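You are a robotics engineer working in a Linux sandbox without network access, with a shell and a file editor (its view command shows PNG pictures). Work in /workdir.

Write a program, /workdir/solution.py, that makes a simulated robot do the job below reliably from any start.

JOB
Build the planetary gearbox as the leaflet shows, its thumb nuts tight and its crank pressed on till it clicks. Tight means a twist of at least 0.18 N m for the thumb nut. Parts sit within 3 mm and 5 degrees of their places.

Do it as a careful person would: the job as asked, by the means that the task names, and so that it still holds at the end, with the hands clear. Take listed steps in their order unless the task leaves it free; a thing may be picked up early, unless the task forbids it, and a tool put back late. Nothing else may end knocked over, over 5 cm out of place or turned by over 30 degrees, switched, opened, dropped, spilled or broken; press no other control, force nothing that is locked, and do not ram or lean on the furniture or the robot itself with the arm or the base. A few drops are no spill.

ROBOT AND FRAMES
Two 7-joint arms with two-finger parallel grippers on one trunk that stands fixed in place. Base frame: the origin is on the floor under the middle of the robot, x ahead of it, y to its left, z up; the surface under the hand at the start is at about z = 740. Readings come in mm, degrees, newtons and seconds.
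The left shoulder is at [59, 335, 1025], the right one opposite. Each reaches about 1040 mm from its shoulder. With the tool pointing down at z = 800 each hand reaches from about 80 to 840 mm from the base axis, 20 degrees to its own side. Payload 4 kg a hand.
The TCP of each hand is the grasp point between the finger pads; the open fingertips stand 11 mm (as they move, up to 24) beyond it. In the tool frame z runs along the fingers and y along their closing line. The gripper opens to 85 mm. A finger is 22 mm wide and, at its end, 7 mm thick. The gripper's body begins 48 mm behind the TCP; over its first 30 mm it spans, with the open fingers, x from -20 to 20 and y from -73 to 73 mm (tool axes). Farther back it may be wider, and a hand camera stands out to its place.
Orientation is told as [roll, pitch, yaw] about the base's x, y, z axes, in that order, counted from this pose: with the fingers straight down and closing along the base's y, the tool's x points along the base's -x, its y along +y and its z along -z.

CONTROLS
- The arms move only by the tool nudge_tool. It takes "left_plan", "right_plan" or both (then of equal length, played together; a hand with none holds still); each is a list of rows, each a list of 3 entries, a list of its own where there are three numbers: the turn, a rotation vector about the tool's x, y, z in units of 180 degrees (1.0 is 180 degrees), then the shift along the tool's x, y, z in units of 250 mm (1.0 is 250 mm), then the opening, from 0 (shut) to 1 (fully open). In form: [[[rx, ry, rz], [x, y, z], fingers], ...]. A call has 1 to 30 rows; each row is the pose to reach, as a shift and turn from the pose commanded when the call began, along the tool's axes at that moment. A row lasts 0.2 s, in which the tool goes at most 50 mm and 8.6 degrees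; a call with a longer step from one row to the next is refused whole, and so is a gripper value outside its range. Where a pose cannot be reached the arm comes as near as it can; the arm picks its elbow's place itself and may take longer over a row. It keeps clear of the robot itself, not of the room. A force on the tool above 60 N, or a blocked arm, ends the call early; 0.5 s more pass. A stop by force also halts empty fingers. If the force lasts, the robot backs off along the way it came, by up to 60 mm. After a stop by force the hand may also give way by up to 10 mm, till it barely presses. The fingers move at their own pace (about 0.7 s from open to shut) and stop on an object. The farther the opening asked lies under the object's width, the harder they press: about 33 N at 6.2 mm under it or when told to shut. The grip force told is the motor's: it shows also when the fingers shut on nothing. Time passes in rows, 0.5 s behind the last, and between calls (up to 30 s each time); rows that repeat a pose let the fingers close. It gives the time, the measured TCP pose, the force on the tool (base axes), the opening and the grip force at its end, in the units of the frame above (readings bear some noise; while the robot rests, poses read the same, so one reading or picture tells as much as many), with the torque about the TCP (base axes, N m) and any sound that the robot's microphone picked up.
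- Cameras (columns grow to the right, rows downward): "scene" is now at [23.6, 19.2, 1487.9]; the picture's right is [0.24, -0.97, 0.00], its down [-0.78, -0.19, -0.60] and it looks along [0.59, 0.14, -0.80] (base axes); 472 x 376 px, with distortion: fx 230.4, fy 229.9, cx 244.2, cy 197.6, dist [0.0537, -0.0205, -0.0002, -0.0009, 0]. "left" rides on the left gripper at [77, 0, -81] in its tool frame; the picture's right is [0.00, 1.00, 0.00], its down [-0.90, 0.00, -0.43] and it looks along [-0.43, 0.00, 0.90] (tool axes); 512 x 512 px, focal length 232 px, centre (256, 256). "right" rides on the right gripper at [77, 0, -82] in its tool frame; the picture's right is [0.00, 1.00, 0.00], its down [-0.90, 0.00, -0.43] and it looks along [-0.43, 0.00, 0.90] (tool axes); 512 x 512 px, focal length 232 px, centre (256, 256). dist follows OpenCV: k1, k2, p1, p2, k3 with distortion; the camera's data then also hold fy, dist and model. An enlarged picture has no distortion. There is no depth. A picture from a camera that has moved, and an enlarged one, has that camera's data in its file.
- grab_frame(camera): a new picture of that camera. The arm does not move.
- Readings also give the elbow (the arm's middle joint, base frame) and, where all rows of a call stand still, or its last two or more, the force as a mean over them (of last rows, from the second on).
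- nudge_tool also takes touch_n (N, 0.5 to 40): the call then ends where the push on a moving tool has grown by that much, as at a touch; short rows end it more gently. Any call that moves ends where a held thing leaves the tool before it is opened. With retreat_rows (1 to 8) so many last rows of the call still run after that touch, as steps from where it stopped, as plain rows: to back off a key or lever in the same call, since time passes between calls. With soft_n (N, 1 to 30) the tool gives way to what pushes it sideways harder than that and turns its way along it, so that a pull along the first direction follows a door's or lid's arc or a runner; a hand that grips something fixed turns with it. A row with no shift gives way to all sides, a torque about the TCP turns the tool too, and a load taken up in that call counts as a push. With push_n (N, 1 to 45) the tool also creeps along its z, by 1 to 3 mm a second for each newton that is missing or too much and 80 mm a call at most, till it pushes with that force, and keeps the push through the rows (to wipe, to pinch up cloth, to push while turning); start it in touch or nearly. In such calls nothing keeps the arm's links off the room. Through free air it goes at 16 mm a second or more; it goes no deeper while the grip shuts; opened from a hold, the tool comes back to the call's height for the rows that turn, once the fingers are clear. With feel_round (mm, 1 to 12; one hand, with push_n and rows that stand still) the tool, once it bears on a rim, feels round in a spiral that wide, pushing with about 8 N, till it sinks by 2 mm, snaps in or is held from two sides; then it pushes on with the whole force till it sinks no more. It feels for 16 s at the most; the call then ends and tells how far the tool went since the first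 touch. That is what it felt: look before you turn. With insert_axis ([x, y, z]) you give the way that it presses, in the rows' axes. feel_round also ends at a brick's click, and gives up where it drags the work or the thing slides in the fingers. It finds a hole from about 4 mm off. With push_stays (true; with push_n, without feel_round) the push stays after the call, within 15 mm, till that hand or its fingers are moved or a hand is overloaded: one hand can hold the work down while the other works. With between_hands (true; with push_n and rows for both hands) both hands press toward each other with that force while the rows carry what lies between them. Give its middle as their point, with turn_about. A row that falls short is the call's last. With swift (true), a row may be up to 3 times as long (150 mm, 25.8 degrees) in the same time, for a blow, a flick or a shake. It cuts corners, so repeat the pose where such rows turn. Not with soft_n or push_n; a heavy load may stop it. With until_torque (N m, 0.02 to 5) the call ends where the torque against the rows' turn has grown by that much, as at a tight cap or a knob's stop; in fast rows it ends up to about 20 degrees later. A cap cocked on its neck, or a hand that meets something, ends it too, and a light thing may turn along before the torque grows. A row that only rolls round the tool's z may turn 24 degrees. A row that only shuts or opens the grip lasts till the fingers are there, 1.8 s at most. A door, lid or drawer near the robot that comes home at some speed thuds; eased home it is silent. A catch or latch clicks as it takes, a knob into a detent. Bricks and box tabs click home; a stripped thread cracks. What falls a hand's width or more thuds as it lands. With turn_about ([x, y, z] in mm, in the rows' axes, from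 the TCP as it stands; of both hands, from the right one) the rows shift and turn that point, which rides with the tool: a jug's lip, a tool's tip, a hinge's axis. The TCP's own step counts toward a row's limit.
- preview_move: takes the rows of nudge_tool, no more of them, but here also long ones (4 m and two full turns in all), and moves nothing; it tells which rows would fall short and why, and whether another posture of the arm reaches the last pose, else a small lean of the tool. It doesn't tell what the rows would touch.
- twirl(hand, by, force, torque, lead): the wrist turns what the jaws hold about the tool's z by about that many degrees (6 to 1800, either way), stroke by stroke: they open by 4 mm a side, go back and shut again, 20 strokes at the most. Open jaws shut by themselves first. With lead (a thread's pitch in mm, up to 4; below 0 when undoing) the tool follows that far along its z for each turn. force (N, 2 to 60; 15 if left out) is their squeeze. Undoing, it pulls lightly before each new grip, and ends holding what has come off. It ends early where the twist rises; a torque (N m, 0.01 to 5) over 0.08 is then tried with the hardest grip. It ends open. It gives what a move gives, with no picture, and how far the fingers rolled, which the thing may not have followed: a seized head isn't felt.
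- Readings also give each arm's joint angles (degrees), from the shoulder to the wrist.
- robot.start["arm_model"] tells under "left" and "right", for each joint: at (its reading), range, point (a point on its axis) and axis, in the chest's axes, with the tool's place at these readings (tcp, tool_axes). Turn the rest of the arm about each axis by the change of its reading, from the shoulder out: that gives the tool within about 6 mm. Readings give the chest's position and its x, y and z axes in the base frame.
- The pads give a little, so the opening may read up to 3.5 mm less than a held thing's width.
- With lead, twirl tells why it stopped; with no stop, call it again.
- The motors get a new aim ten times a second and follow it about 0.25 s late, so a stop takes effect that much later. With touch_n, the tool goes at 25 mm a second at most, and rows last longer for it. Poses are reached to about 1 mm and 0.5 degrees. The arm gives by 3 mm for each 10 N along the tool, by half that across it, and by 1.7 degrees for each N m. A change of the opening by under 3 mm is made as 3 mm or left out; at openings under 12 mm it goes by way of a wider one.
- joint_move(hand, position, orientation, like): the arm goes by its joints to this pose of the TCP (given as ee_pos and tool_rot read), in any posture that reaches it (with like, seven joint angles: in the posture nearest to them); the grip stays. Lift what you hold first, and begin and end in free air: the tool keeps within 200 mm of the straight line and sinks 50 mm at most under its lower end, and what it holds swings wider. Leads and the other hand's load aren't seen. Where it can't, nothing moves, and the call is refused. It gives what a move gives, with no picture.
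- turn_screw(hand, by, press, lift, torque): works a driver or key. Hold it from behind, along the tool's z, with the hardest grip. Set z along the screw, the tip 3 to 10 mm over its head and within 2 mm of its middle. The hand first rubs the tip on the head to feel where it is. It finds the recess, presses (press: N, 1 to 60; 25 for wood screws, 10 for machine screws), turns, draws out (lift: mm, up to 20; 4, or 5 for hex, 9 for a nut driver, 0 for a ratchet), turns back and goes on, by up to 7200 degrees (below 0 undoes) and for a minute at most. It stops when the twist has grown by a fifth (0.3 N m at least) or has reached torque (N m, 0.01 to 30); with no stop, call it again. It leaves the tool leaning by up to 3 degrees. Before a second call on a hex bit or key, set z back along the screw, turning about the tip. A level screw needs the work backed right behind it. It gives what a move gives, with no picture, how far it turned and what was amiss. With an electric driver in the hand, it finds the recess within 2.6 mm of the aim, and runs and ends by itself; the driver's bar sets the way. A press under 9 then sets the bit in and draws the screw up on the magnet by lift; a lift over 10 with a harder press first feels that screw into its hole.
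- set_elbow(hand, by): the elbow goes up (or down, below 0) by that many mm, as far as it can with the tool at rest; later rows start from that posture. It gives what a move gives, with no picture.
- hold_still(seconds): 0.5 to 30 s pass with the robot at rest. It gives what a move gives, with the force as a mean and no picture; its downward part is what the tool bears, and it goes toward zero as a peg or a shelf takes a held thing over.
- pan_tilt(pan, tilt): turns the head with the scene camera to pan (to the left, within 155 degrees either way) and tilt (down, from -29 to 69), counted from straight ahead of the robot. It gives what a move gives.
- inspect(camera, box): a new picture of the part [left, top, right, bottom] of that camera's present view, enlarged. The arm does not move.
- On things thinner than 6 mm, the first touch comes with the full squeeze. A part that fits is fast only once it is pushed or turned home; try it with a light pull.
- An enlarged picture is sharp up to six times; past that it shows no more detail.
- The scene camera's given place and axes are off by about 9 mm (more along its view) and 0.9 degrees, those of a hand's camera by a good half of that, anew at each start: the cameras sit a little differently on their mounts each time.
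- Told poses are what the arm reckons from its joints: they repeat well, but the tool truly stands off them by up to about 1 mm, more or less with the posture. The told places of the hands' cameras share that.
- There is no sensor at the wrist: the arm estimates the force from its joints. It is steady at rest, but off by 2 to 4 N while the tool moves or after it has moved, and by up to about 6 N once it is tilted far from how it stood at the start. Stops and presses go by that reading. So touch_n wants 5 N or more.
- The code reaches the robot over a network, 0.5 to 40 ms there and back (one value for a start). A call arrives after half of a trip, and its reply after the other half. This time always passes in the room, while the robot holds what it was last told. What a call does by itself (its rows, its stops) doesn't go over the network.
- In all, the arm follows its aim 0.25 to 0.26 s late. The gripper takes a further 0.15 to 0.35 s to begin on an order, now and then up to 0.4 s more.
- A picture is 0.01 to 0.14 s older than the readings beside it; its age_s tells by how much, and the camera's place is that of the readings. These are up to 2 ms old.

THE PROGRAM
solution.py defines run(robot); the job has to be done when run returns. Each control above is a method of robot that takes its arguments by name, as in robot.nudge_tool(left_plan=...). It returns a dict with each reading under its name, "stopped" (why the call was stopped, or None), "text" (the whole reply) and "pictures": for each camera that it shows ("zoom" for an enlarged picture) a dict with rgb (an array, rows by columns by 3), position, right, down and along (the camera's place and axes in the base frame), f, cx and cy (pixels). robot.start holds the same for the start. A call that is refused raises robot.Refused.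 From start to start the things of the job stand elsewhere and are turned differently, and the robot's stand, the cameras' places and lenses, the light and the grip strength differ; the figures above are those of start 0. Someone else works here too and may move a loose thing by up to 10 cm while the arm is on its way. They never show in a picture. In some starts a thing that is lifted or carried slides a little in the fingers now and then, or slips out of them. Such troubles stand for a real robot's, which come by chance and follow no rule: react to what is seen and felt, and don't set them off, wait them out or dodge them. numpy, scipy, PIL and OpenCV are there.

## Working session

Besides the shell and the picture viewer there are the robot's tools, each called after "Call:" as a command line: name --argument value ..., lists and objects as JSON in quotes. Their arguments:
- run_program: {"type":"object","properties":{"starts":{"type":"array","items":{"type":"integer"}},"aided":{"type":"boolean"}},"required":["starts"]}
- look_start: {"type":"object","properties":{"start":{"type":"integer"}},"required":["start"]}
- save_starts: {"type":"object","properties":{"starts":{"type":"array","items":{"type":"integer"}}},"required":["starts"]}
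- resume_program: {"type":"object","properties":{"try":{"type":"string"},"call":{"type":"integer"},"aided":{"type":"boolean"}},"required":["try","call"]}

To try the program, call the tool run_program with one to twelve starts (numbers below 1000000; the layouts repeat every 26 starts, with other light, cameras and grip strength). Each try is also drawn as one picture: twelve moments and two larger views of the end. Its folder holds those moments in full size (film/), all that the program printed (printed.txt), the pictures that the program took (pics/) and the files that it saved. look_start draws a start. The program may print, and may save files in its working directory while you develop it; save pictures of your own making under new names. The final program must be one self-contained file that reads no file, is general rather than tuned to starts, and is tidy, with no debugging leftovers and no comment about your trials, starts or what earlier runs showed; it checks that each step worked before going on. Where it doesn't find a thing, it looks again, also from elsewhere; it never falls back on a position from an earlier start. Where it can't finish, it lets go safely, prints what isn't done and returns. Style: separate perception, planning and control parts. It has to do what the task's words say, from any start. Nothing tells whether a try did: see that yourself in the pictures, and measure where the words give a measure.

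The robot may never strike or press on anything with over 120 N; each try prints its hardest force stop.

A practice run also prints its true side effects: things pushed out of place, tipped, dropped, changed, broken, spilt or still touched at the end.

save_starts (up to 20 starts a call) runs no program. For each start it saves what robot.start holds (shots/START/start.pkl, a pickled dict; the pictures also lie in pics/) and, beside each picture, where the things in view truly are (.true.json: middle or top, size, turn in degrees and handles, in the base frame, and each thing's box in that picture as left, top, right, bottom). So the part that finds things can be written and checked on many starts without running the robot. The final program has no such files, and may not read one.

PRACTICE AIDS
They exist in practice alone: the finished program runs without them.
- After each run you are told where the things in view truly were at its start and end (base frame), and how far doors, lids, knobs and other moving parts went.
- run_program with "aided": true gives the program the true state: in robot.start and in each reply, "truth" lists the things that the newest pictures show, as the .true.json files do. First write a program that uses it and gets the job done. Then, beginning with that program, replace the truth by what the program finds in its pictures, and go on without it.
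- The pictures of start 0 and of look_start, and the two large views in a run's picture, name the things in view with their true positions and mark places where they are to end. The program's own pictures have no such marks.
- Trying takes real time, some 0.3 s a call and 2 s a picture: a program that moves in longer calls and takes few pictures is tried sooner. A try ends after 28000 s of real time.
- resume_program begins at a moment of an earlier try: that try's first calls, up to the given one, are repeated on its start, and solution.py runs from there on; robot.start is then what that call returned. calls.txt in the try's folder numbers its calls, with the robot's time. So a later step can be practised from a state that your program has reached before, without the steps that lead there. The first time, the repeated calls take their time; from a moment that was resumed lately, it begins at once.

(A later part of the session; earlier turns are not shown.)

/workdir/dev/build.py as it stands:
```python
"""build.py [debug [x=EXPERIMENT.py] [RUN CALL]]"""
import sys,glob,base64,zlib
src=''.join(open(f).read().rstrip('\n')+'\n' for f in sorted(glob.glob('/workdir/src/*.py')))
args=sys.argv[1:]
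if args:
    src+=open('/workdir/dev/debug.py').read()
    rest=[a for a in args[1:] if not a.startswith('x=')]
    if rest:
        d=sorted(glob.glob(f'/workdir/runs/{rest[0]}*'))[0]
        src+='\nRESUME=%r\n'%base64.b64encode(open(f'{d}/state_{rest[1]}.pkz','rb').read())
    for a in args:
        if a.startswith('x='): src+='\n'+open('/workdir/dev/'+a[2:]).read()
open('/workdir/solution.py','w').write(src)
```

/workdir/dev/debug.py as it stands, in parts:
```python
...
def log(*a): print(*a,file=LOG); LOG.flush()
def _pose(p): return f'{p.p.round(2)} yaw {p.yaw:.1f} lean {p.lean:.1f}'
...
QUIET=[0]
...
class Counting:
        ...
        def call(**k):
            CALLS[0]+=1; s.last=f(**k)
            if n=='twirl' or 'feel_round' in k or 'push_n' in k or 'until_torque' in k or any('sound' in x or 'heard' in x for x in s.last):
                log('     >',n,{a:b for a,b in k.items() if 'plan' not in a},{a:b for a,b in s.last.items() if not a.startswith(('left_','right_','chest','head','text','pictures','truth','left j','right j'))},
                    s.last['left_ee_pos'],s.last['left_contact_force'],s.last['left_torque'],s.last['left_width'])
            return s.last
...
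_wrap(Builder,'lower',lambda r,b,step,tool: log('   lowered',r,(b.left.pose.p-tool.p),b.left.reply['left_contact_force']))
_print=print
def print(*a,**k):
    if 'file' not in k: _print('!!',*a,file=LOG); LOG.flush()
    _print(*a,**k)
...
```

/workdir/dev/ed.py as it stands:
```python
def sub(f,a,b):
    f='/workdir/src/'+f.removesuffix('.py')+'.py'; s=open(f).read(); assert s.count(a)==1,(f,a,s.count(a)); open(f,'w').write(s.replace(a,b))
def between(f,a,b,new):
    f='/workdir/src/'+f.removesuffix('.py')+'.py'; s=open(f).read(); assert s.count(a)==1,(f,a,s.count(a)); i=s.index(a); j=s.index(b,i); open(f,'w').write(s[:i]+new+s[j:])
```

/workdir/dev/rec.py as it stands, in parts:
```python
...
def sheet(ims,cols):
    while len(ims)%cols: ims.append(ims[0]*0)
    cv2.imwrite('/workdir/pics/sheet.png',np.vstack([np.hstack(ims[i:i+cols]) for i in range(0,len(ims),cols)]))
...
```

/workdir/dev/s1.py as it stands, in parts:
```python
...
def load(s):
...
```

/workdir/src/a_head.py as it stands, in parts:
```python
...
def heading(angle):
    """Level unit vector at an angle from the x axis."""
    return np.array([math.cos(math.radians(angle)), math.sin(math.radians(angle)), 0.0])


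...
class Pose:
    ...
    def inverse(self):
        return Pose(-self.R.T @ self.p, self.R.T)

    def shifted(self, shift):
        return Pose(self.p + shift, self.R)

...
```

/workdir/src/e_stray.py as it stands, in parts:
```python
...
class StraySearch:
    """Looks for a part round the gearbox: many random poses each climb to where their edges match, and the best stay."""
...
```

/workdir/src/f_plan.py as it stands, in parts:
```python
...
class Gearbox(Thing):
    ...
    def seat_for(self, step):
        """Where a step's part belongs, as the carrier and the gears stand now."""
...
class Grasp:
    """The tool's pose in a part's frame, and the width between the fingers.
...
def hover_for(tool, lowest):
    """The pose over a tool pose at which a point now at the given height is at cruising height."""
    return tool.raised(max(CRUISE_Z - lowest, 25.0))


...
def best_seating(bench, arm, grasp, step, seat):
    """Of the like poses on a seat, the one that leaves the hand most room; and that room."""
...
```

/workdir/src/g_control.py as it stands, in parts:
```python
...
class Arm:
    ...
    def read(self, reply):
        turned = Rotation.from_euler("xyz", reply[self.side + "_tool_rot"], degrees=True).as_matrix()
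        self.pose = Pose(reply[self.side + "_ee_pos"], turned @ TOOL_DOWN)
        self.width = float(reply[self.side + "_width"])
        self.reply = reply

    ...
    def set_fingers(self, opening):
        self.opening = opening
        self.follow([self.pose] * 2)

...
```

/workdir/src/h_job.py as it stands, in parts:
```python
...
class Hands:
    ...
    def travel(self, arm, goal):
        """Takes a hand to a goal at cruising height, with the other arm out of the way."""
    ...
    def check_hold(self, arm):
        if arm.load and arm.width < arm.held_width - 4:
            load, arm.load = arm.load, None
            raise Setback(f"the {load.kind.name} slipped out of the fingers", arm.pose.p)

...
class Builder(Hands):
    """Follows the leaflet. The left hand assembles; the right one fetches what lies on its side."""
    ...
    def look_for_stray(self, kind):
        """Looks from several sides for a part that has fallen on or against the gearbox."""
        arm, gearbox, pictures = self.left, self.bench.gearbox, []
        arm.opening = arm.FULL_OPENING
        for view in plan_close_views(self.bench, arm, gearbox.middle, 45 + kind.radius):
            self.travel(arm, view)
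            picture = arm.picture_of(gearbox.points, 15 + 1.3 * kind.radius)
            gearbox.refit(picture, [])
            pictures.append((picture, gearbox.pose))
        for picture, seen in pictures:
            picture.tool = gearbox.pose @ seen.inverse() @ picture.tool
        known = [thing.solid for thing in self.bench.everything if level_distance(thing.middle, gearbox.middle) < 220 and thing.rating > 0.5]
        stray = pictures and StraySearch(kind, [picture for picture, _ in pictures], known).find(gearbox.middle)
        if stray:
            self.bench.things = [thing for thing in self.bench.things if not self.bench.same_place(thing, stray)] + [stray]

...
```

View /workdir/runs/033_start27/film.png

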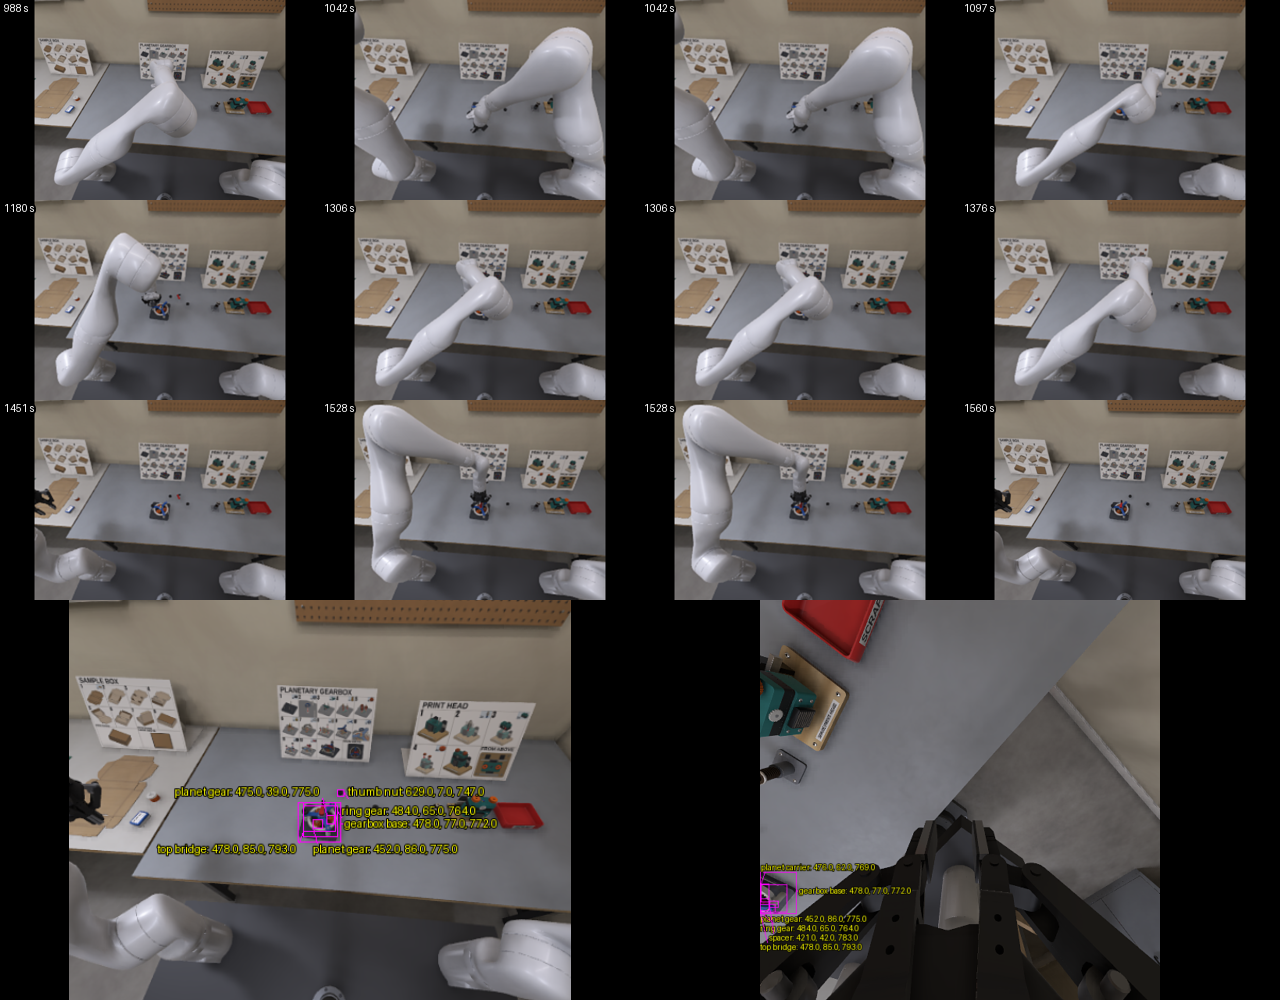

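```bash
cd /workdir && python3 dev/sum.py 033; python3 dev/sum.py 024_start27 | cut -c1-260; grep -m2 'bench:' runs/024_start27/log.txt | tail -1
```

```text
== 033_start27
crank @652: Tr45 D h(0.89 1.2) Tl LT1.0 on(0.70 0.0). SNAP <!! The gearbox is built.>
== 024_start27
lower bearing @81: Tl LT0.0 on(0.80 -0.7)
carrier @105: Tl LT0.8 on(0.66 1.2)
bush 1 @127: Tl LT1.3 on(0.74 -0.0)
bush 2 @149: Tl LT0.1 on(0.76 0.2)
bush 3 @170: Tr D. Tl <the fingers missed the bush>
bush 3 @199: Tl LT0.6 on(0.64 1.4)
planet 1 @221: Tr D Tl LT0.0 on(0.75 -0.4)
planet 2 @263: Tr D. Tl LT-0.1 on(0.76 0.3)
planet 3 @305: Tr12 D h(0.54 1.4). Tl LT0.3 on(0.76 0.5)
sun @346: Tr D <the sun gear slipped out of the fingers>
sun @361: Tl LT0.6 on(0.65 0.2)
ring @383: Tl LT0.5 on(0.69 -0.2)
spacer 1 @405: Tl LT-0.7 on(0.87 -1.4)
spacer 2 @427: Tl12 D. Tl LT0.4 on(0.76 -1.3)
spacer 3 @464: Tr D. Tl LT0.2 on(0.93 -1.0)
bridge @507: Tl LT-0.1 on(0.78 0.1)
upper bearing @529: Tr12 D. Tl LT1.7 on(0.91 -0.5)
nut 1 @577: Tl LT6.5 860 730 579! on(0.80 -0.2)
nut 2 @602: Tl LT6.3 860 720 579! on(0.84 -0.3)
nut 3 @626: Tl LT6.5 649 700 720 119! on(0.78 -0.8)
crank @652: Tr45 D h(0.68 1.8) Tl <the crank slipped out of the fingers> on(0.29 -0.8) on(0.23 -1.2) on(0.20 -1.3)
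crank @758: <no crank is in sight> on(0.29 -0.8) on(0.25 -1.2) on(0.20 -1.2)
crank @833: <no crank is in sight> on(0.34 9.3) on(0.24 1.0) on(0.20 -1.3)
crank @908: <no crank is in sight> on(0.30 1.3) on(0.24 -1.2) on(0.19 1.3)
crank @983: <no crank is in sight> on(0.30 1.4) on(0.25 -1.2) on(0.20 -1.2)
crank @1059: <no crank is in sight> on(0.32 1.0) on(0.25 -0.9) on(0.20 -1.3)
crank @1129: <no crank is in sight> on(0.32 -0.9) on(0.25 -1.2) on(0.19 -1.4)
crank @1206: <no crank is in sight> on(0.28 -1.4) on(0.23 -1.2) on(0.22 -0.8)
crank @1286: <no crank is in sight> <no crank is in sight. Not done: crank.>
  bench: bearing 645,114 l0 r0.69; bearing 765,-22 l0 r0.60; bridge 702,282 l0 r0.87; bush 611,64 l0 r0.75; bush 615,164 l0 r0.72; bush 368,-237 l0 r0.70; carrier 650,414 l0 r0.70; crank 631,-72 l90 r0.80; gearbox 477,76 l0 r1.00; planet gear 782,-165 l0 r0.83; planet gear 557,-222 l0 r0.81; planet gear 669,-297 l0 r0.80; ring gear 553,279 l0 r0.88; spacer 487,-70 l0 r0.78; spacer 614,-159 l0 r0.78; spacer 743,130 l0 r0.69; spacer 565,-384 l0 r0.43; sun gear 698,-129 l0 r0.71; thumb nut 501,-118 l0 r0.82; thumb nut 558,-138 l0 r0.77; thumb nut 625,2 l0 r0.76
```

```bash
cd /workdir && grep -n 'take .* thumb nut' runs/024_start27/log.txt; grep 'bench:' runs/024_start27/log.txt | grep -o 'thumb nut [^;]*' | tr '\n' ';' | cut -c1-900; echo; ls runs/033_start27/film; cat dev/rec.py; python3 - <<'E'
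import pickle
r=pickle.load(open('/workdir/runs/033_start27/rec.pkl','rb'))
print([(i,x['step'],[f[0] for f in x['fits']][:2]) for i,x in enumerate(r)])
E
```

```text
336:  take left thumb nut [ 500.59 -117.54  740.  ] yaw 1.2 lean 0.0 tilt 0 wrist [630.  59.  -6.]
356:  take left thumb nut [624.56   2.45 740.  ] yaw 6.8 lean 0.0 tilt 0 wrist [655.  63.  -1.]
376:  take left thumb nut [ 557.8  -138.36  740.  ] yaw -3.4 lean 0.0 tilt 0 wrist [686.  70.   2.]
thumb nut 501,-113 l0 r0.81;thumb nut 622,6 l0 r0.78;thumb nut 558,-133 l0 r0.76;thumb nut 501,-118 l0 r0.82;thumb nut 558,-138 l0 r0.77;thumb nut 625,2 l0 r0.76;thumb nut 500,-118 l0 r0.66;thumb nut 558,-138 l0 r0.63;thumb nut 625,2 l0 r0.76;thumb nut 501,-118 l0 r0.67;thumb nut 558,-138 l0 r0.63;thumb nut 625,2 l0 r0.76;thumb nut 468,160 l0 r0.31;thumb nut 468,160 l0 r0.31;thumb nut 467,160 l0 r0.31;thumb nut 467,160 l0 r0.31;thumb nut 467,160 l0 r0.31;thumb nut 467,160 l0 r0.31;thumb nut 467,160 l0 r0.31;thumb nut 467,160 l0 r0.31;thumb nut 467,160 l0 r0.37;thumb nut 467,160 l0 r0.37;thumb nut 468,158 l0 r0.32;thumb nut 468,158 l0 r0.32;thumb nut 469,158 l0 r0.32;thumb nut 469,158 l0 r0.32;thumb nut 467,158 l0 r0.32;thumb nut 467,158 l0 r0.32;

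00_988s.png
01_1042s.png
02_1042s.png
03_1097s.png
04_1180s.png
05_1306s.png
06_1306s.png
07_1376s.png
08_1451s.png
09_1528s.png
10_1528s.png
11_1560s.png
import sys,glob,pickle
for f in sorted(glob.glob('/workdir/src/[a-f]*.py')): exec(open(f).read())
np.set_printoptions(precision=2,suppress=True,linewidth=170)
KN={k.name:k for k in KINDS}; SN={s.label:s for s in LEAFLET}
class FakeArm: pass
def rundir(r): return sorted(glob.glob(f'/workdir/runs/{r}*'))[0]
def records(r): return pickle.load(open(rundir(r)+'/rec.pkl','rb'))
def pic(d,mount=None):
    a=FakeArm(); a.mount=Pose(*(mount or d['mount'])); a.side=d['side']
    return Picture(dict(rgb=cv2.imdecode(d['jpg'],1),f=d['f'],cx=d['centre'][0]+.5,cy=d['centre'][1]+.5),a,Pose(*d['tool']),d['opening'])
def gearbox(d):
    g=Gearbox(Pose(*d['gearbox'][:2]))
    for l,p,R in d['gearbox'][2]: g.fitted[SN[l]]=Thing(SN[l].kind,Pose(p,R))
    g.kind=g.as_kind(); return g
def draw(p,solids,size=512,others=()):
    im=cv2.resize(p.rgb[:,:,::-1],(size,size),interpolation=cv2.INTER_CUBIC); s=size/512
    for (sh,po),col in zip(solids,[(0,255,0),(255,0,255),(0,255,255)]*9):
        for u,v in (Trace(sh,po,p,others).pixels+.5)*s-.5: cv2.circle(im,(int(u*16),int(v*16)),9,col,-1,cv2.LINE_AA,4)
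    return im
def sheet(ims,cols):
    while len(ims)%cols: ims.append(ims[0]*0)
    cv2.imwrite('/workdir/pics/sheet.png',np.vstack([np.hstack(ims[i:i+cols]) for i in range(0,len(ims),cols)]))
def numbers(t):
    out=[]
    for a in t.split(','):
        b=a.split('-'); out+=range(int(b[0]),int(b[-1])+1)
    return out
if __name__=='__main__':
    R=records(sys.argv[1]); ims=[]; size=int(sys.argv[4]) if len(sys.argv)>4 else 400
    for i in numbers(sys.argv[2]):
        if i>=len(R): break
        d=R[i]; last={}
        for n,p,M,s in d['fits']:
            if n!='group' or n not in last: last[n]=Pose(p,M)
        so=[(gearbox(d).kind.shape if n=='group' else KN[n].shape,po) for n,po in last.items()] if len(sys.argv)<6 else []
        im=draw(pic(d),so,size); cv2.putText(im,f"{i} {d['step']}",(4,16),0,.55,(0,255,255),1); ims.append(im)
    sheet(ims,int(sys.argv[3]) if len(sys.argv)>3 else 4)
[(0, 'crank', ['group', 'group']), (1, 'crank', ['group']), (2, 'crank', ['crank']), (3, 'crank', ['crank']), (4, 'crank', ['crank']), (5, 'crank', ['crank']), (6, 'crank', ['group', 'group']), (7, 'crank', ['crank']), (8, 'crank', ['group', 'group']), (9, 'crank', ['group', 'group']), (10, 'crank', ['crank']), (11, 'crank', ['group', 'group'])]
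```

```bash
cd /workdir && python3 dev/rec.py 033 0,11 2 512 x && cp pics/sheet.png /tmp/a.png && python3 dev/rec.py 024_start27 168,169 2 512 x && python3 -c "
import cv2,numpy as np
cv2.imwrite('pics/sheet.png',np.vstack([cv2.imread('/tmp/a.png'),cv2.imread('pics/sheet.png')]))"; sed -n '575,655p' runs/024_start27/calls.txt | cut -c1-60 | awk 'NR%8==0'; sed -n '575,655p' runs/033_start27/calls.txt | cut -c1-60 | awk 'NR%8==0'
```

```text
582 1097.5 s nudge_tool
590 1111.4 s nudge_tool
598 1305.9 s nudge_tool
606 1320.2 s nudge_tool
614 1334.7 s nudge_tool
622 1530.3 s nudge_tool
630 1547.4 s nudge_tool
638 1558.5 s inspect
646 1760.9 s twirl
654 1799.8 s hold_still
582 1097.5 s nudge_tool
590 1111.4 s nudge_tool
598 1306.8 s nudge_tool
606 1321.0 s nudge_tool
614 1335.6 s nudge_tool
622 1350.4 s nudge_tool
630 1368.9 s nudge_tool
638 1379.8 s inspect
646 1402.7 s twirl
654 1423.9 s nudge_tool
```

View /workdir/pics/sheet.png

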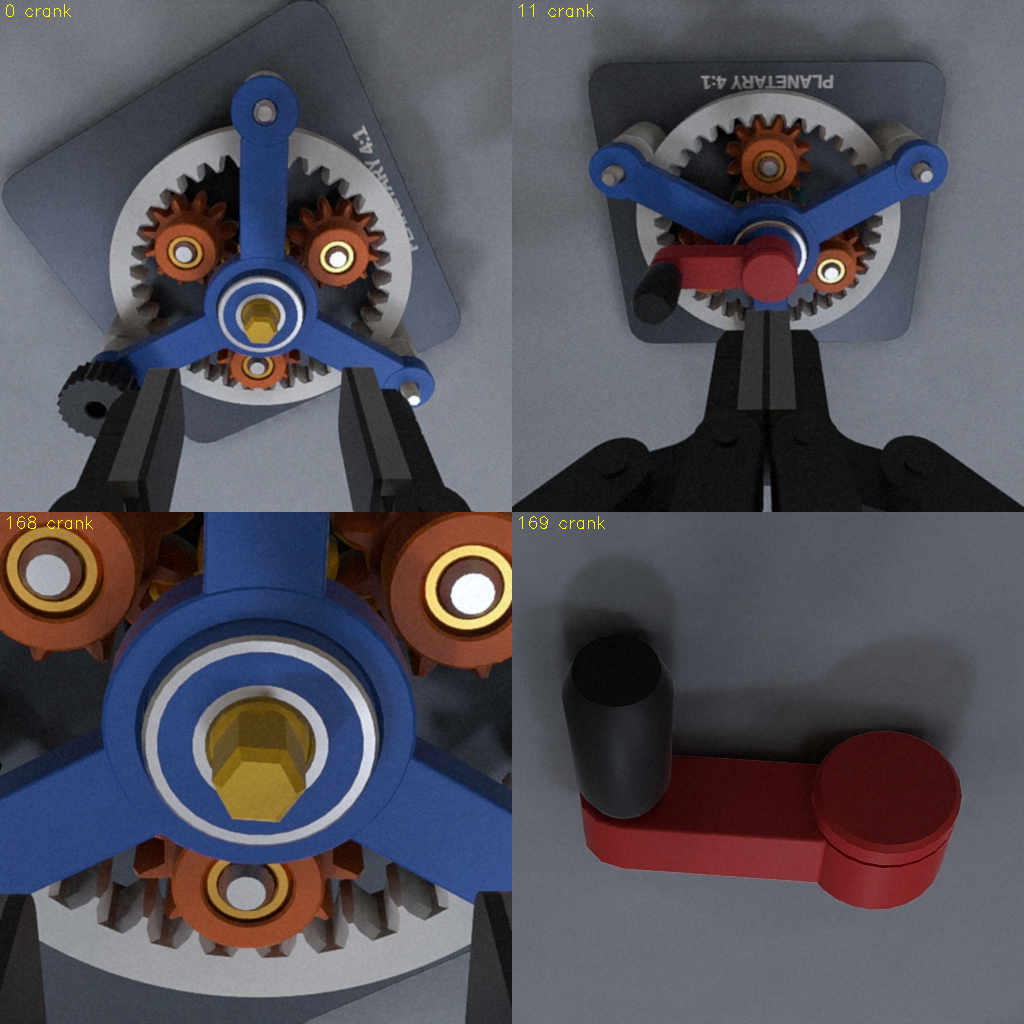

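```bash
cd /workdir && cat > dev/x_slip.py <<'E'
# drops parts on purpose near their seats, once a step
_aim=Builder.aim; DROPPED=set(); RNG=[None]; P_DROP=0.3
def aim(b,step,patient):
    if RNG[0] is None: RNG[0]=np.random.default_rng(int(abs(b.robot.start['left_ee_pos'][0])*10)+SEED)
    rng=RNG[0]; arm=b.left; g=b.bench.gearbox
    if step not in DROPPED:
        DROPPED.add(step)
        if rng.random()<P_DROP:
            grasp=Grasp(arm.load.pose.inverse(),arm.held_width)
            pose,_=best_seating(b.bench,arm,grasp,step,g.seat_for(step))
            tool=hover_for(pose@grasp.tool,pose.p[2]); speed=rng.choice([0,18])
            d=heading(rng.uniform(0,360)); at=tool.shifted(-d*(rng.uniform(0,70) if speed else rng.uniform(0,3)))
            a=at.shifted(-d*speed*4.5); b.travel(arm,a)
            rows=[[[0,0,0],((a.R.T@(d*speed*(i+1)))/250).tolist(),0.0 if i<3 else (grasp.width+14)/85] for i in range(7)]
            arm.call('nudge_tool',left_plan=rows); arm.set_fingers(0.0)
            log('!! DROP',step.label,speed); b.check_hold(arm)
    return _aim(b,step,patient)
Builder.aim=aim
SEED=0
E
python3 - <<'E'
exec(open('/workdir/dev/ed.py').read())
s=open('/workdir/dev/debug.py').read()
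if 'StraySearch' not in s:
    s=s.replace("_print=print\n","""_sf=StraySearch.find
def _find(s,c):
    QUIET[0]=1; r=_sf(s,c); QUIET[0]=0
    log('!! STRAY',s.kind.name,[p.number for p in s.pictures],r and _pose(r.pose))
    if r: REC[s.pictures[0].number]['fits'].append((s.kind.name,r.pose.p,r.pose.R,1))
    return r
StraySearch.find=_find
_print=print
""")
    open('/workdir/dev/debug.py','w').write(s)
E
python3 dev/build.py debug x=x_slip.py
```

```text
(no output)
```

Call:
run_program --starts '[26,28,31,33]'

```text
start 26: the program ran to its end; ended at 1537 s after 598 calls; force stops 0; side effects: none; picture: runs/034_start26/film.png
truly, at the start (base frame, mm): gearbox base middle [597.0, 183.0, 772.0], turned -95.0 degrees; large bearing middle [667.0, -117.0, 744.0], turned -24.0 degrees; large bearing middle [489.0, 60.0, 744.0], turned -152.0 degrees; planet carrier middle [616.0, 565.0, 758.0], turned 91.0 degrees; brass bush middle [577.0, -5.0, 751.0], turned -85.0 degrees; planet gear middle [721.0, 103.0, 750.0], turned 95.0 degrees; brass bush middle [464.0, 279.0, 751.0], turned 4.0 degrees; planet gear middle [618.0, -235.0, 750.0], turned -95.0 degrees; brass bush middle [479.0, 131.0, 751.0], turned -67.0 degrees; planet gear middle [657.0, -61.0, 750.0], turned -159.0 degrees; sun gear middle [608.0, 56.0, 764.0], turned -146.0 degrees; ring gear middle [566.0, 418.0, 754.0], turned -107.0 degrees; spacer middle [513.0, -52.0, 746.0], turned -175.0 degrees; spacer middle [433.0, 160.0, 746.0], turned -125.0 degrees; spacer middle [409.0, -23.0, 746.0], turned -52.0 degrees; top bridge middle [727.0, 388.0, 744.0], turned -80.0 degrees
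truly, at the end (base frame, mm): gearbox base middle [597.0, 183.0, 772.0], turned -95.0 degrees; large bearing middle [667.0, -117.0, 744.0], turned -24.0 degrees; large bearing middle [589.0, 184.0, 754.0], turned -166.0 degrees; planet carrier middle [592.0, 177.0, 769.0], turned 24.0 degrees; brass bush middle [607.0, 208.0, 774.0], turned -48.0 degrees; planet gear middle [636.0, 123.0, 760.0], turned 18.0 degrees; brass bush middle [601.0, 157.0, 774.0], turned -3.0 degrees; planet gear middle [618.0, -235.0, 750.0], turned -95.0 degrees; brass bush middle [559.0, 187.0, 774.0], turned 124.0 degrees; planet gear middle [657.0, -61.0, 750.0], turned -159.0 degrees; sun gear middle [608.0, 56.0, 764.0], turned -146.0 degrees; ring gear middle [566.0, 418.0, 754.0], turned -107.0 degrees; spacer middle [513.0, -52.0, 746.0], turned -175.0 degrees; spacer middle [433.0, 160.0, 746.0], turned -125.0 degrees; spacer middle [409.0, -23.0, 746.0], turned -52.0 degrees; top bridge middle [727.0, 388.0, 744.0], turned -80.0 degrees
lower bearing: the bearing slipped out of the fingers
bush 2: the bush slipped out of the fingers
bush 3: the bush slipped out of the fingers
planet gear 1: the planet gear slipped out of the fingers
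planet gear 1: the planet gear is not where it was
planet gear 1: the planet gear is not where it was
planet gear 1: the planet gear is not where it was
planet gear 1: the planet gear is not where it was
planet gear 1: the planet gear is not where it was
planet gear 1: the planet gear is not where it was
planet gear 1: the planet gear is not where it was
planet gear 1: the planet gear is not where it was
Stopped, because planet gear 1: the planet gear is not where it was. Not done: planet gear 1, planet gear 2, planet gear 3, sun gear, ring gear, spacer 1, spacer 2, spacer 3, bridge, upper bearing, thumb nut 1, thumb nut 2, thumb nut 3, crank.

start 28: the program ran to its end; ended at 1739 s after 814 calls; force stops 0; side effects: none; picture: runs/034_start28/film.png
truly, at the start (base frame, mm): gearbox base middle [567.0, 151.0, 772.0], turned -174.0 degrees; large bearing middle [706.0, 201.0, 744.0], turned 100.0 degrees; large bearing middle [612.0, -233.0, 744.0], turned -135.0 degrees; planet carrier middle [566.0, 472.0, 758.0], turned 21.0 degrees; brass bush middle [492.0, -68.0, 751.0], turned 160.0 degrees; planet gear middle [365.0, -236.0, 750.0], turned 95.0 degrees; brass bush middle [689.0, 259.0, 751.0], turned 114.0 degrees; planet gear middle [833.0, -124.0, 750.0], turned 157.0 degrees; brass bush middle [699.0, -148.0, 751.0], turned -6.0 degrees; planet gear middle [564.0, -162.0, 750.0], turned 134.0 degrees; sun gear middle [751.0, 134.0, 764.0], turned -53.0 degrees; ring gear middle [470.0, 328.0, 754.0], turned 171.0 degrees; spacer middle [680.0, 122.0, 746.0], turned 117.0 degrees; spacer middle [590.0, -66.0, 746.0], turned -148.0 degrees; spacer middle [730.0, 58.0, 746.0], turned -67.0 degrees; top bridge middle [700.0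, 402.0, 744.0], turned 102.0 degrees
truly, at the end (base frame, mm): gearbox base middle [567.0, 151.0, 772.0], turned -174.0 degrees; large bearing middle [566.0, 159.0, 754.0], turned 88.0 degrees; large bearing middle [612.0, -233.0, 744.0], turned -135.0 degrees; planet carrier middle [572.0, 156.0, 769.0], turned 62.0 degrees; brass bush middle [540.0, 143.0, 774.0], turned 177.0 degrees; planet gear middle [592.0, 145.0, 775.0], turned 155.0 degrees; brass bush middle [592.0, 145.0, 774.0], turned 113.0 degrees; planet gear middle [564.0, 190.0, 775.0], turned 110.0 degrees; brass bush middle [564.0, 189.0, 774.0], turned 30.0 degrees; planet gear middle [540.0, 143.0, 775.0], turned 172.0 degrees; sun gear middle [369.0, 80.0, 764.0], turned 119.0 degrees; ring gear middle [470.0, 328.0, 754.0], turned 171.0 degrees; spacer middle [680.0, 122.0, 746.0], turned 117.0 degrees; spacer middle [590.0, -66.0, 746.0], turned -148.0 degrees; spacer middle [730.0, 58.0, 746.0], turned -67.0 degrees; top bridge middle [700.0, 402.0, 744.0], turned 102.0 degrees
carrier: the carrier slipped out of the fingers
bush 2: the bush slipped out of the fingers
sun gear: the sun gear slipped out of the fingers
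sun gear: the sun gear does not go onto its seat
sun gear: the sun gear does not go onto its seat
sun gear: the sun gear does not go onto its seat
sun gear: the sun gear does not go onto its seat
sun gear: the sun gear does not go onto its seat
sun gear: the sun gear does not go onto its seat
sun gear: the sun gear does not go onto its seat
sun gear: the sun gear does not go onto its seat
Stopped, because sun gear: the sun gear does not go onto its seat. Not done: sun gear, ring gear, spacer 1, spacer 2, spacer 3, bridge, upper bearing, thumb nut 1, thumb nut 2, thumb nut 3, crank.

start 31: the program ran to its end; ended at 2699 s after 998 calls; force stops 0; side effects: none; picture: runs/034_start31/film.png
truly, at the start (base frame, mm): gearbox base middle [578.0, 95.0, 772.0], turned -86.0 degrees; large bearing middle [744.0, 184.0, 744.0], turned -25.0 degrees; large bearing middle [683.0, -176.0, 744.0], turned 51.0 degrees; planet carrier middle [571.0, 459.0, 758.0], turned -83.0 degrees; brass bush middle [426.0, 91.0, 751.0], turned -54.0 degrees; planet gear middle [427.0, -27.0, 750.0], turned 27.0 degrees; brass bush middle [498.0, -217.0, 751.0], turned 152.0 degrees; planet gear middle [590.0, -136.0, 750.0], turned -104.0 degrees; brass bush middle [573.0, -293.0, 751.0], turned -147.0 degrees; planet gear middle [589.0, -210.0, 750.0], turned -66.0 degrees; sun gear middle [498.0, -63.0, 764.0], turned -141.0 degrees; ring gear middle [554.0, 306.0, 754.0], turned 171.0 degrees; spacer middle [321.0, -126.0, 746.0], turned 84.0 degrees; spacer middle [720.0, 57.0, 746.0], turned -1.0 degrees; spacer middle [542.0, -115.0, 746.0], turned -144.0 degrees; top bridge middle [738.0, 414.0, 744.0], turned 96.0 degrees
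truly, at the end (base frame, mm): gearbox base middle [579.0, 95.0, 772.0], turned -86.0 degrees; large bearing middle [572.0, 95.0, 754.0], turned -22.0 degrees; large bearing middle [572.0, 95.0, 797.0], turned 103.0 degrees; planet carrier middle [564.0, 94.0, 769.0], turned -86.0 degrees; brass bush middle [588.0, 70.0, 774.0], turned -66.0 degrees; planet gear middle [588.0, 70.0, 775.0], turned 108.0 degrees; brass bush middle [585.0, 122.0, 774.0], turned -130.0 degrees; planet gear middle [585.0, 122.0, 775.0], turned -161.0 degrees; planet gear middle [542.0, 93.0, 775.0], turned -12.0 degrees; sun gear middle [572.0, 95.0, 787.0], turned 34.0 degrees; ring gear middle [568.0, 88.0, 763.0], turned 154.0 degrees; spacer middle [633.0, 99.0, 783.0], turned 169.0 degrees; spacer middle [544.0, 40.0, 783.0], turned -46.0 degrees; spacer middle [538.0, 147.0, 783.0], turned -126.0 degrees; top bridge middle [563.0, 108.0, 793.0], turned 34.0 degrees; thumb nut middle [544.0, 39.0, 804.0], turned -174.0 degrees
bush 1: the bush slipped out of the fingers
planet gear 1: the planet gear slipped out of the fingers
sun gear: the sun gear slipped out of the fingers
sun gear: the sun gear is not where it was
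spacer 1: the spacer slipped out of the fingers
spacer 3: the spacer slipped out of the fingers
upper bearing: the bearing slipped out of the fingers
crank: the crank slipped out of the fingers
crank: the crank is not where it was
crank: the crank is not where it was
crank: the crank is not where it was
crank: the crank is not where it was
crank: the crank is not where it was
crank: the crank is not where it was
crank: the crank is not where it was
crank: the crank is not where it was
Stopped, because crank: the crank is not where it was. Not done: crank.

start 33: the program ran to its end; ended at 2542 s after 891 calls; force stops 0; side effects: none; picture: runs/034_start33/film.png
truly, at the start (base frame, mm): gearbox base middle [421.0, 189.0, 772.0], turned -162.0 degrees; large bearing middle [604.0, 84.0, 744.0], turned 178.0 degrees; large bearing middle [704.0, -186.0, 744.0], turned -129.0 degrees; planet carrier middle [736.0, 176.0, 758.0], turned 16.0 degrees; brass bush middle [546.0, -24.0, 751.0], turned 138.0 degrees; planet gear middle [329.0, -251.0, 750.0], turned 33.0 degrees; brass bush middle [366.0, -187.0, 751.0], turned 0.0 degrees; planet gear middle [520.0, -156.0, 750.0], turned 153.0 degrees; brass bush middle [536.0, 24.0, 751.0], turned -179.0 degrees; planet gear middle [769.0, 58.0, 750.0], turned -39.0 degrees; sun gear middle [689.0, -4.0, 764.0], turned 30.0 degrees; ring gear middle [457.0, 371.0, 754.0], turned -172.0 degrees; spacer middle [773.0, -140.0, 746.0], turned 157.0 degrees; spacer middle [624.0, 37.0, 746.0], turned -37.0 degrees; spacer middle [538.0, -263.0, 746.0], turned -23.0 degrees; top bridge middle [729.0, 399.0, 744.0], turned 114.0 degrees
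truly, at the end (base frame, mm): gearbox base middle [428.0, 196.0, 772.0], turned -167.0 degrees; large bearing middle [426.0, 203.0, 754.0], turned 175.0 degrees; large bearing middle [426.0, 203.0, 797.0], turned -84.0 degrees; planet carrier middle [420.0, 198.0, 769.0], turned -46.0 degrees; brass bush middle [455.0, 195.0, 774.0], turned 150.0 degrees; planet gear middle [455.0, 195.0, 775.0], turned 178.0 degrees; brass bush middle [419.0, 232.0, 774.0], turned 24.0 degrees; planet gear middle [405.0, 182.0, 775.0], turned -122.0 degrees; brass bush middle [404.0, 182.0, 774.0], turned -149.0 degrees; planet gear middle [419.0, 232.0, 775.0], turned -32.0 degrees; sun gear middle [426.0, 203.0, 787.0], turned 74.0 degrees; ring gear middle [419.0, 205.0, 763.0], turned 73.0 degrees; spacer middle [367.0, 221.0, 783.0], turned -159.0 degrees; spacer middle [441.0, 143.0, 783.0], turned -54.0 degrees; spacer middle [472.0, 246.0, 783.0], turned 89.0 degrees; top bridge middle [412.0, 208.0, 793.0], turned 73.0 degrees
bush 3: the bush slipped out of the fingers
planet gear 3: the planet gear slipped out of the fingers
ring gear: the ring gear slipped out of the fingers
spacer 2: the spacer slipped out of the fingers
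thumb nut 2: the thumb nut slipped out of the fingers
crank: the right arm refused: it found no way there; nothing moved
the right arm refused: it found no way there; nothing moved
the right arm refused: it found no way there; nothing moved
the right arm refused: it found no way there; nothing moved
The gearbox is built.
```

```bash
cd /workdir && python3 dev/sum.py 034 | cut -c1-330
```

```text
== 034_start26
lower bearing @92: Tl <!! DROP lower bearing 18> <the bearing slipped out of the fingers> on(0.12 -0.5) on(0.10 0.9) on(0.09 0.6) <!! STRAY bearing [31, 32, 33] [568.35 166.34 750.67] yaw 94.9 lean 0.4>
lower bearing @131: Tl LT0.6 on(0.83 0.1)
carrier @153: Tl LT1.4 on(0.67 0.6)
bush 1 @176: Tl LT-0.8 on(0.72 0.2)
bush 2 @197: Tl <!! DROP bush 2 0> <the bush slipped out of the fingers> on(0.27 -1.1) on(0.25 -1.0) on(0.23 -1.2) <!! STRAY bush [63, 64, 65] [557.55 230.36 759.07] yaw 58.1 lean 97.6>
bush 2 @236: Tl D. Tl LT0.3 on(0.75 -0.1)
bush 3 @272: Tr40 D h(0.75 1.5). Tl <!! DROP bush 3 18> <the bush slipped out of the fingers> on(0.27 -0.0) on(0.23 -0.4) on(0.29 -1.2) <!! STRAY bush [85, 86, 87] [540.77 176.86 750.9 ] yaw -13.2 lean 0.2>
bush 3 @331: Tl LT0.0 on(0.74 0.7)
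planet 1 @352: Tl <!! DROP planet gear 1 18> <the planet gear slipped out of the fingers> on(0.13 -0.6) on(0.12 -0.6) on(0.13 -0.9) <!! STRAY planet gear [103, 104, 105] [635.74 122.9  770.74] yaw 55.7 lean 179.3>
planet 1 @389: Tl38 <the planet gear is not where it was> on(0.12 -0.8) on(0.11 -0.9) on(0.13 -1.2) <!! STRAY planet gear [114, 115, 116] [635.52 123.11 770.76] yaw -59.1 lean 179.4>
planet 1 @418: Tl38 <the planet gear is not where it was> on(0.13 -0.5) on(0.12 -0.6) on(0.14 -1.3) <!! STRAY planet gear [125, 126, 127] [635.73 123.22 770.84] yaw 11.1 lean 179.6>
planet 1 @447: Tl38 <the planet gear is not where it was> on(0.13 -0.5) on(0.12 -0.6) on(0.13 -1.4) <!! STRAY planet gear [136, 137, 138] [635.73 123.26 770.63] yaw 132.2 lean 179.6>
planet 1 @476: Tl38 <the planet gear is not where it was> on(0.13 -0.4) on(0.11 -0.5) on(0.13 -1.4) <!! STRAY planet gear [147, 148, 149] [635.9  123.23 770.8 ] yaw -80.4 lean 179.4>
planet 1 @505: Tl38 <the planet gear is not where it was> on(0.13 -0.5) on(0.13 -0.6) on(0.13 -1.2) <!! STRAY planet gear [158, 159, 160] [635.9  123.35 770.6 ] yaw -124.4 lean 179.4>
planet 1 @535: Tl38 <the planet gear is not where it was> on(0.13 -0.6) on(0.12 -0.6) on(0.14 -1.3) <!! STRAY planet gear [169, 170, 171] [635.58 123.2  770.63] yaw 146.8 lean 179.3>
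planet 1 @564: Tl38 <the planet gear is not where it was> on(0.12 -0.8) on(0.11 -0.6) on(0.14 -1.4) <!! STRAY planet gear [180, 181, 182] [635.74 123.34 770.84] yaw 77.9 lean 179.4>
planet 1 @593: Tl38 <the planet gear is not where it was> <the planet gear is not where it was. Not done: planet gear 1, planet gear 2, planet gear 
== 034_start28
lower bearing @88: Tl LT0.2 on(0.83 -0.2)
carrier @113: Tl <!! DROP carrier 18> <the carrier slipped out of the fingers> on(0.17 -0.0) on(0.14 0.2) on(0.21 -0.2) <!! STRAY carrier [38, 39, 40] [550.37 197.32 775.42] yaw 100.5 lean 102.9>
carrier @149: Tl D. Tl55 D. Tl LT1.0 on(0.79 0.3)
bush 1 @205: Tl LT0.7 on(0.79 -0.9)
bush 2 @227: Tl <!! DROP bush 2 18> <the bush slipped out of the fingers> on(0.31 -1.2) on(0.25 -1.1) on(0.28 -1.2) <!! STRAY bush [67, 68, 69] [589.89  87.42 750.08] yaw 171.5 lean 0.7>
bush 2 @263: Tl h(0.88 1.4) LT-0.3 on(0.79 -0.3)
bush 3 @284: Tr D. Tl LT0.2 on(0.82 -0.1)
planet 1 @326: Tl LT0.7 on(0.75 -0.3)
planet 2 @349: Tr D. Tl LT0.8 on(0.77 0.7)
planet 3 @391: Tr24 D. Tl LT0.0 on(0.80 -0.2)
sun @433: Tl12 D. Tl <!! DROP sun gear 18> <the sun gear slipped out of the fingers> on(0.30 17.3) on(0.30 17.6) on(0.26 -0.3) <!! STRAY sun gear [121, 122, 123] [593.81 115.93 749.19] yaw 179.6 lean 0.2>
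sun @483: Tl..... LF10.3..... LF10.1 <the sun gear does not go onto its seat> D.
sun @524: Tl..... LF10.4..... LF10.3 <the sun gear does not go onto its seat> D
sun @565: Tl..... LF10.8..... LF10.6 <the sun gear does not go onto its seat> D
sun @607: Tl..... LF10.5..... LF11.1 <the sun gear does not go onto its seat> D
sun @649: Tl..... LF11.1..... LF10.9 <the sun gear does not go onto its seat> D.
sun @693: Tl..... LF11.0..... LF10.5 <the sun gear does not go onto its seat> D.
sun @734: Tl..... LF9.8..... LF10.0 <the sun gear does not go onto its seat> D.
sun @775: Tl..... LF11.5..... LF11.6 <the sun gear does not go onto its seat> <the sun gear does not go onto its seat. Not done: sun gear, ring gear, spacer 1, spacer 2 D.
== 034_start31
lower bearing @91: Tl LT0.9 on(0.85 0.2)
carrier @116: Tl LT0.8 on(0.81 0.5)
bush 1 @138: Tl <!! DROP bush 1 18> <the bush slipped out of the fingers> on(0.31 -0.9) on(0.22 -0.6) on(0.25 -1.2) <!! STRAY bush [45, 46, 47] [566.75  27.31 749.75] yaw 10.4 lean 0.4>
bush 1 @174: Tl LT0.4 on(0.79 0.2)
bush 2 @196: Tr D. Tl h(0.85 1.3) LT-0.1 on(0.78 0.2)
bush 3 @236: Tr D Tl LT0.3 on(0.81 0.1)
planet 1 @281: Tl <!! DROP planet gear 1 0> <the planet gear slipped out of the fingers> on(0.43 19.0) on(0.23 1.1) on(0.28 14.5) <!! STRAY planet gear [81, 82, 83] [588.75  68.83 780.19] yaw 135.6 lean 14.5>
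planet 1 @318: Tl6 D. Tl LT1.0 on(0.74 0.2)
planet 2 @355: Tl LT0.4 on(0.79 -0.4)
planet 3 @377: Tr D. Tl LT0.2 on(0.79 0.3)
sun @417: Tl <!! DROP sun gear 18> <the sun gear slipped out of the fingers> on(0.25 16.3) on(0.19 -1.3) on(0.17 -1.1) <!! STRAY sun gear [117, 118, 119] [633.55 124.09 769.04] yaw -173.7 lean 109.9>
sun @453: Tl12 D Tl40 D. Tl <the sun gear is not where it was>
sun @493: Tl LT1.4 on(0.77 -0.3)
ring @520: Tl LT0.4 on(0.78 -0.1)
spacer 1 @542: Tl <!! DROP spacer 1 0> <the spacer slipped out of the fingers> on(0.93 0.9)
spacer 2 @559: Tl LT0.9 on(0.91 -0.3)
spacer 3 @581: Tl12 D. Tl <!! DROP spacer 3 0> <the spacer slipped out of the fingers> on(0.91 1.1)
bridge @613: Tl LT0.3 on(0.86 0.3)
upper bearing @636: Tr D. Tl THUD <the bearing slipped out of the fingers>
upper bearing @664: Tl LT1.5 on(0.90 -0.4)
nut 1 @685: Tl12 D. Tl LT5.7 900 900 337! on(0.88 -0.6)
nut 2 @726: Tr12 D h(0.36 0.5). Tl LT5.5 930 890 331! on(0.82 -0.3)
nut 3 @770: Tr D. Tl LT6.4 910 720 541! on(0.84 0.0)
crank @815: Tr D Tl45 D h(0.86 1.5) Tl <the crank slipped out of the fingers>
crank @869: Tl <the crank is not where it was>
crank @892: Tl <the crank is not where it was>
crank @909: Tl <the crank is not where it was>
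crank @924: Tl <the crank is not where it was>
crank @941: Tl <the crank is not where it was>
crank @956: Tl <the crank is not where it was>
crank @972: Tl <the crank is not where it was>
crank @987: Tl <the crank is not where it was> <the crank is not where it was. Not done: crank.>
== 034_start33
lower bearing @89: Tl LT0.3 on(0.84 -0.1)
carrier @114: Tl LT1.4 on(0.78 0.6)
bush 1 @136: Tl LT-0.2 on(0.80 -0.0)
bush 2 @159: Tl LT-0.0 on(0.64 1.6)
bush 3 @180: Tr D Tl <!! DROP bush 3 18> <the bush slipped out of the fingers> on(0.30 1.6) on(0.31 -0.8) on(0.30 -1.1) <!! STRAY bush [61, 62, 63] [436.64 243.65 749.86] yaw -7.9 lean 0.2>
bush 3 @235: Tl. LT0.3 on(0.80 0.1)
planet 1 @256: Tl LT-0.0 on(0.80 0.5)
planet 2 @280: Tr12 D h(0.47 1.4). Tl LT1.0 on(0.79 0.7)
planet 3 @322: Tl12 D. Tl <!! DROP planet gear 3 0> <the planet gear slipped out of the fingers> on(0.77 0.4)
sun @354: Tr D. Tl. LT0.4 on(0.75 -1.3)
ring @394: Tl <!! DROP ring gear 0> <the ring gear slipped out of the fingers> on(0.80 0.4)
spacer 1 @411: Tl LT0.1 on(0.93 -0.9)
spacer 2 @432: Tr D. Tl <!! DROP spacer 2 18> <the spacer slipped out of the fingers> on(0.20 0.7) on(0.29 24.7) on(0.19 -0.6) <!! STRAY spacer [123, 124, 125] [448.45 261.5  749.63] yaw 132.9 lean 4.4>
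spacer 2 @488: Tl4 D. Tl LT0.2 on(0.91 -0.8)
spacer 3 @523: Tr12 D. Tl LT0.3 on(0.90 -0.5)
bridge @563: Tl LT0.3 on(0.81 -0.4)
upper bearing @584: Tr D. Tl LT2.1 on(0.93 -0.3)
nut 1 @623: Tl LT7.2 930 720 502! on(0.83 -0.4)
nut 2 @648: Tl <!! DROP thumb nut 2 0> <the thumb nut slipped out of the fingers> on(0.81 5.6)
nut 2 @665: Tl h(0.53 0.3) LT5.8 920 900 361! on(0.83 -0.1)
nut 3 @692: Tr12 D. Tl LT5.5 950 720 501! on(0.79 -0.2)
crank @734: Tr D <the right arm refused: it found no way there; nothing moved> D <it found no way there; nothing moved> D <it found no way there; nothing moved> D <it found no way there; nothing moved>. on(0.28 -1.4) on(0.27 -1.1) on(0.33 -1.3) <!! STRAY crank [196, 197, 198] None>
crank @831: Tr38 D Tl LT0.3 on(0.87 1.0). SNAP <!! The gearbox is built.>
```

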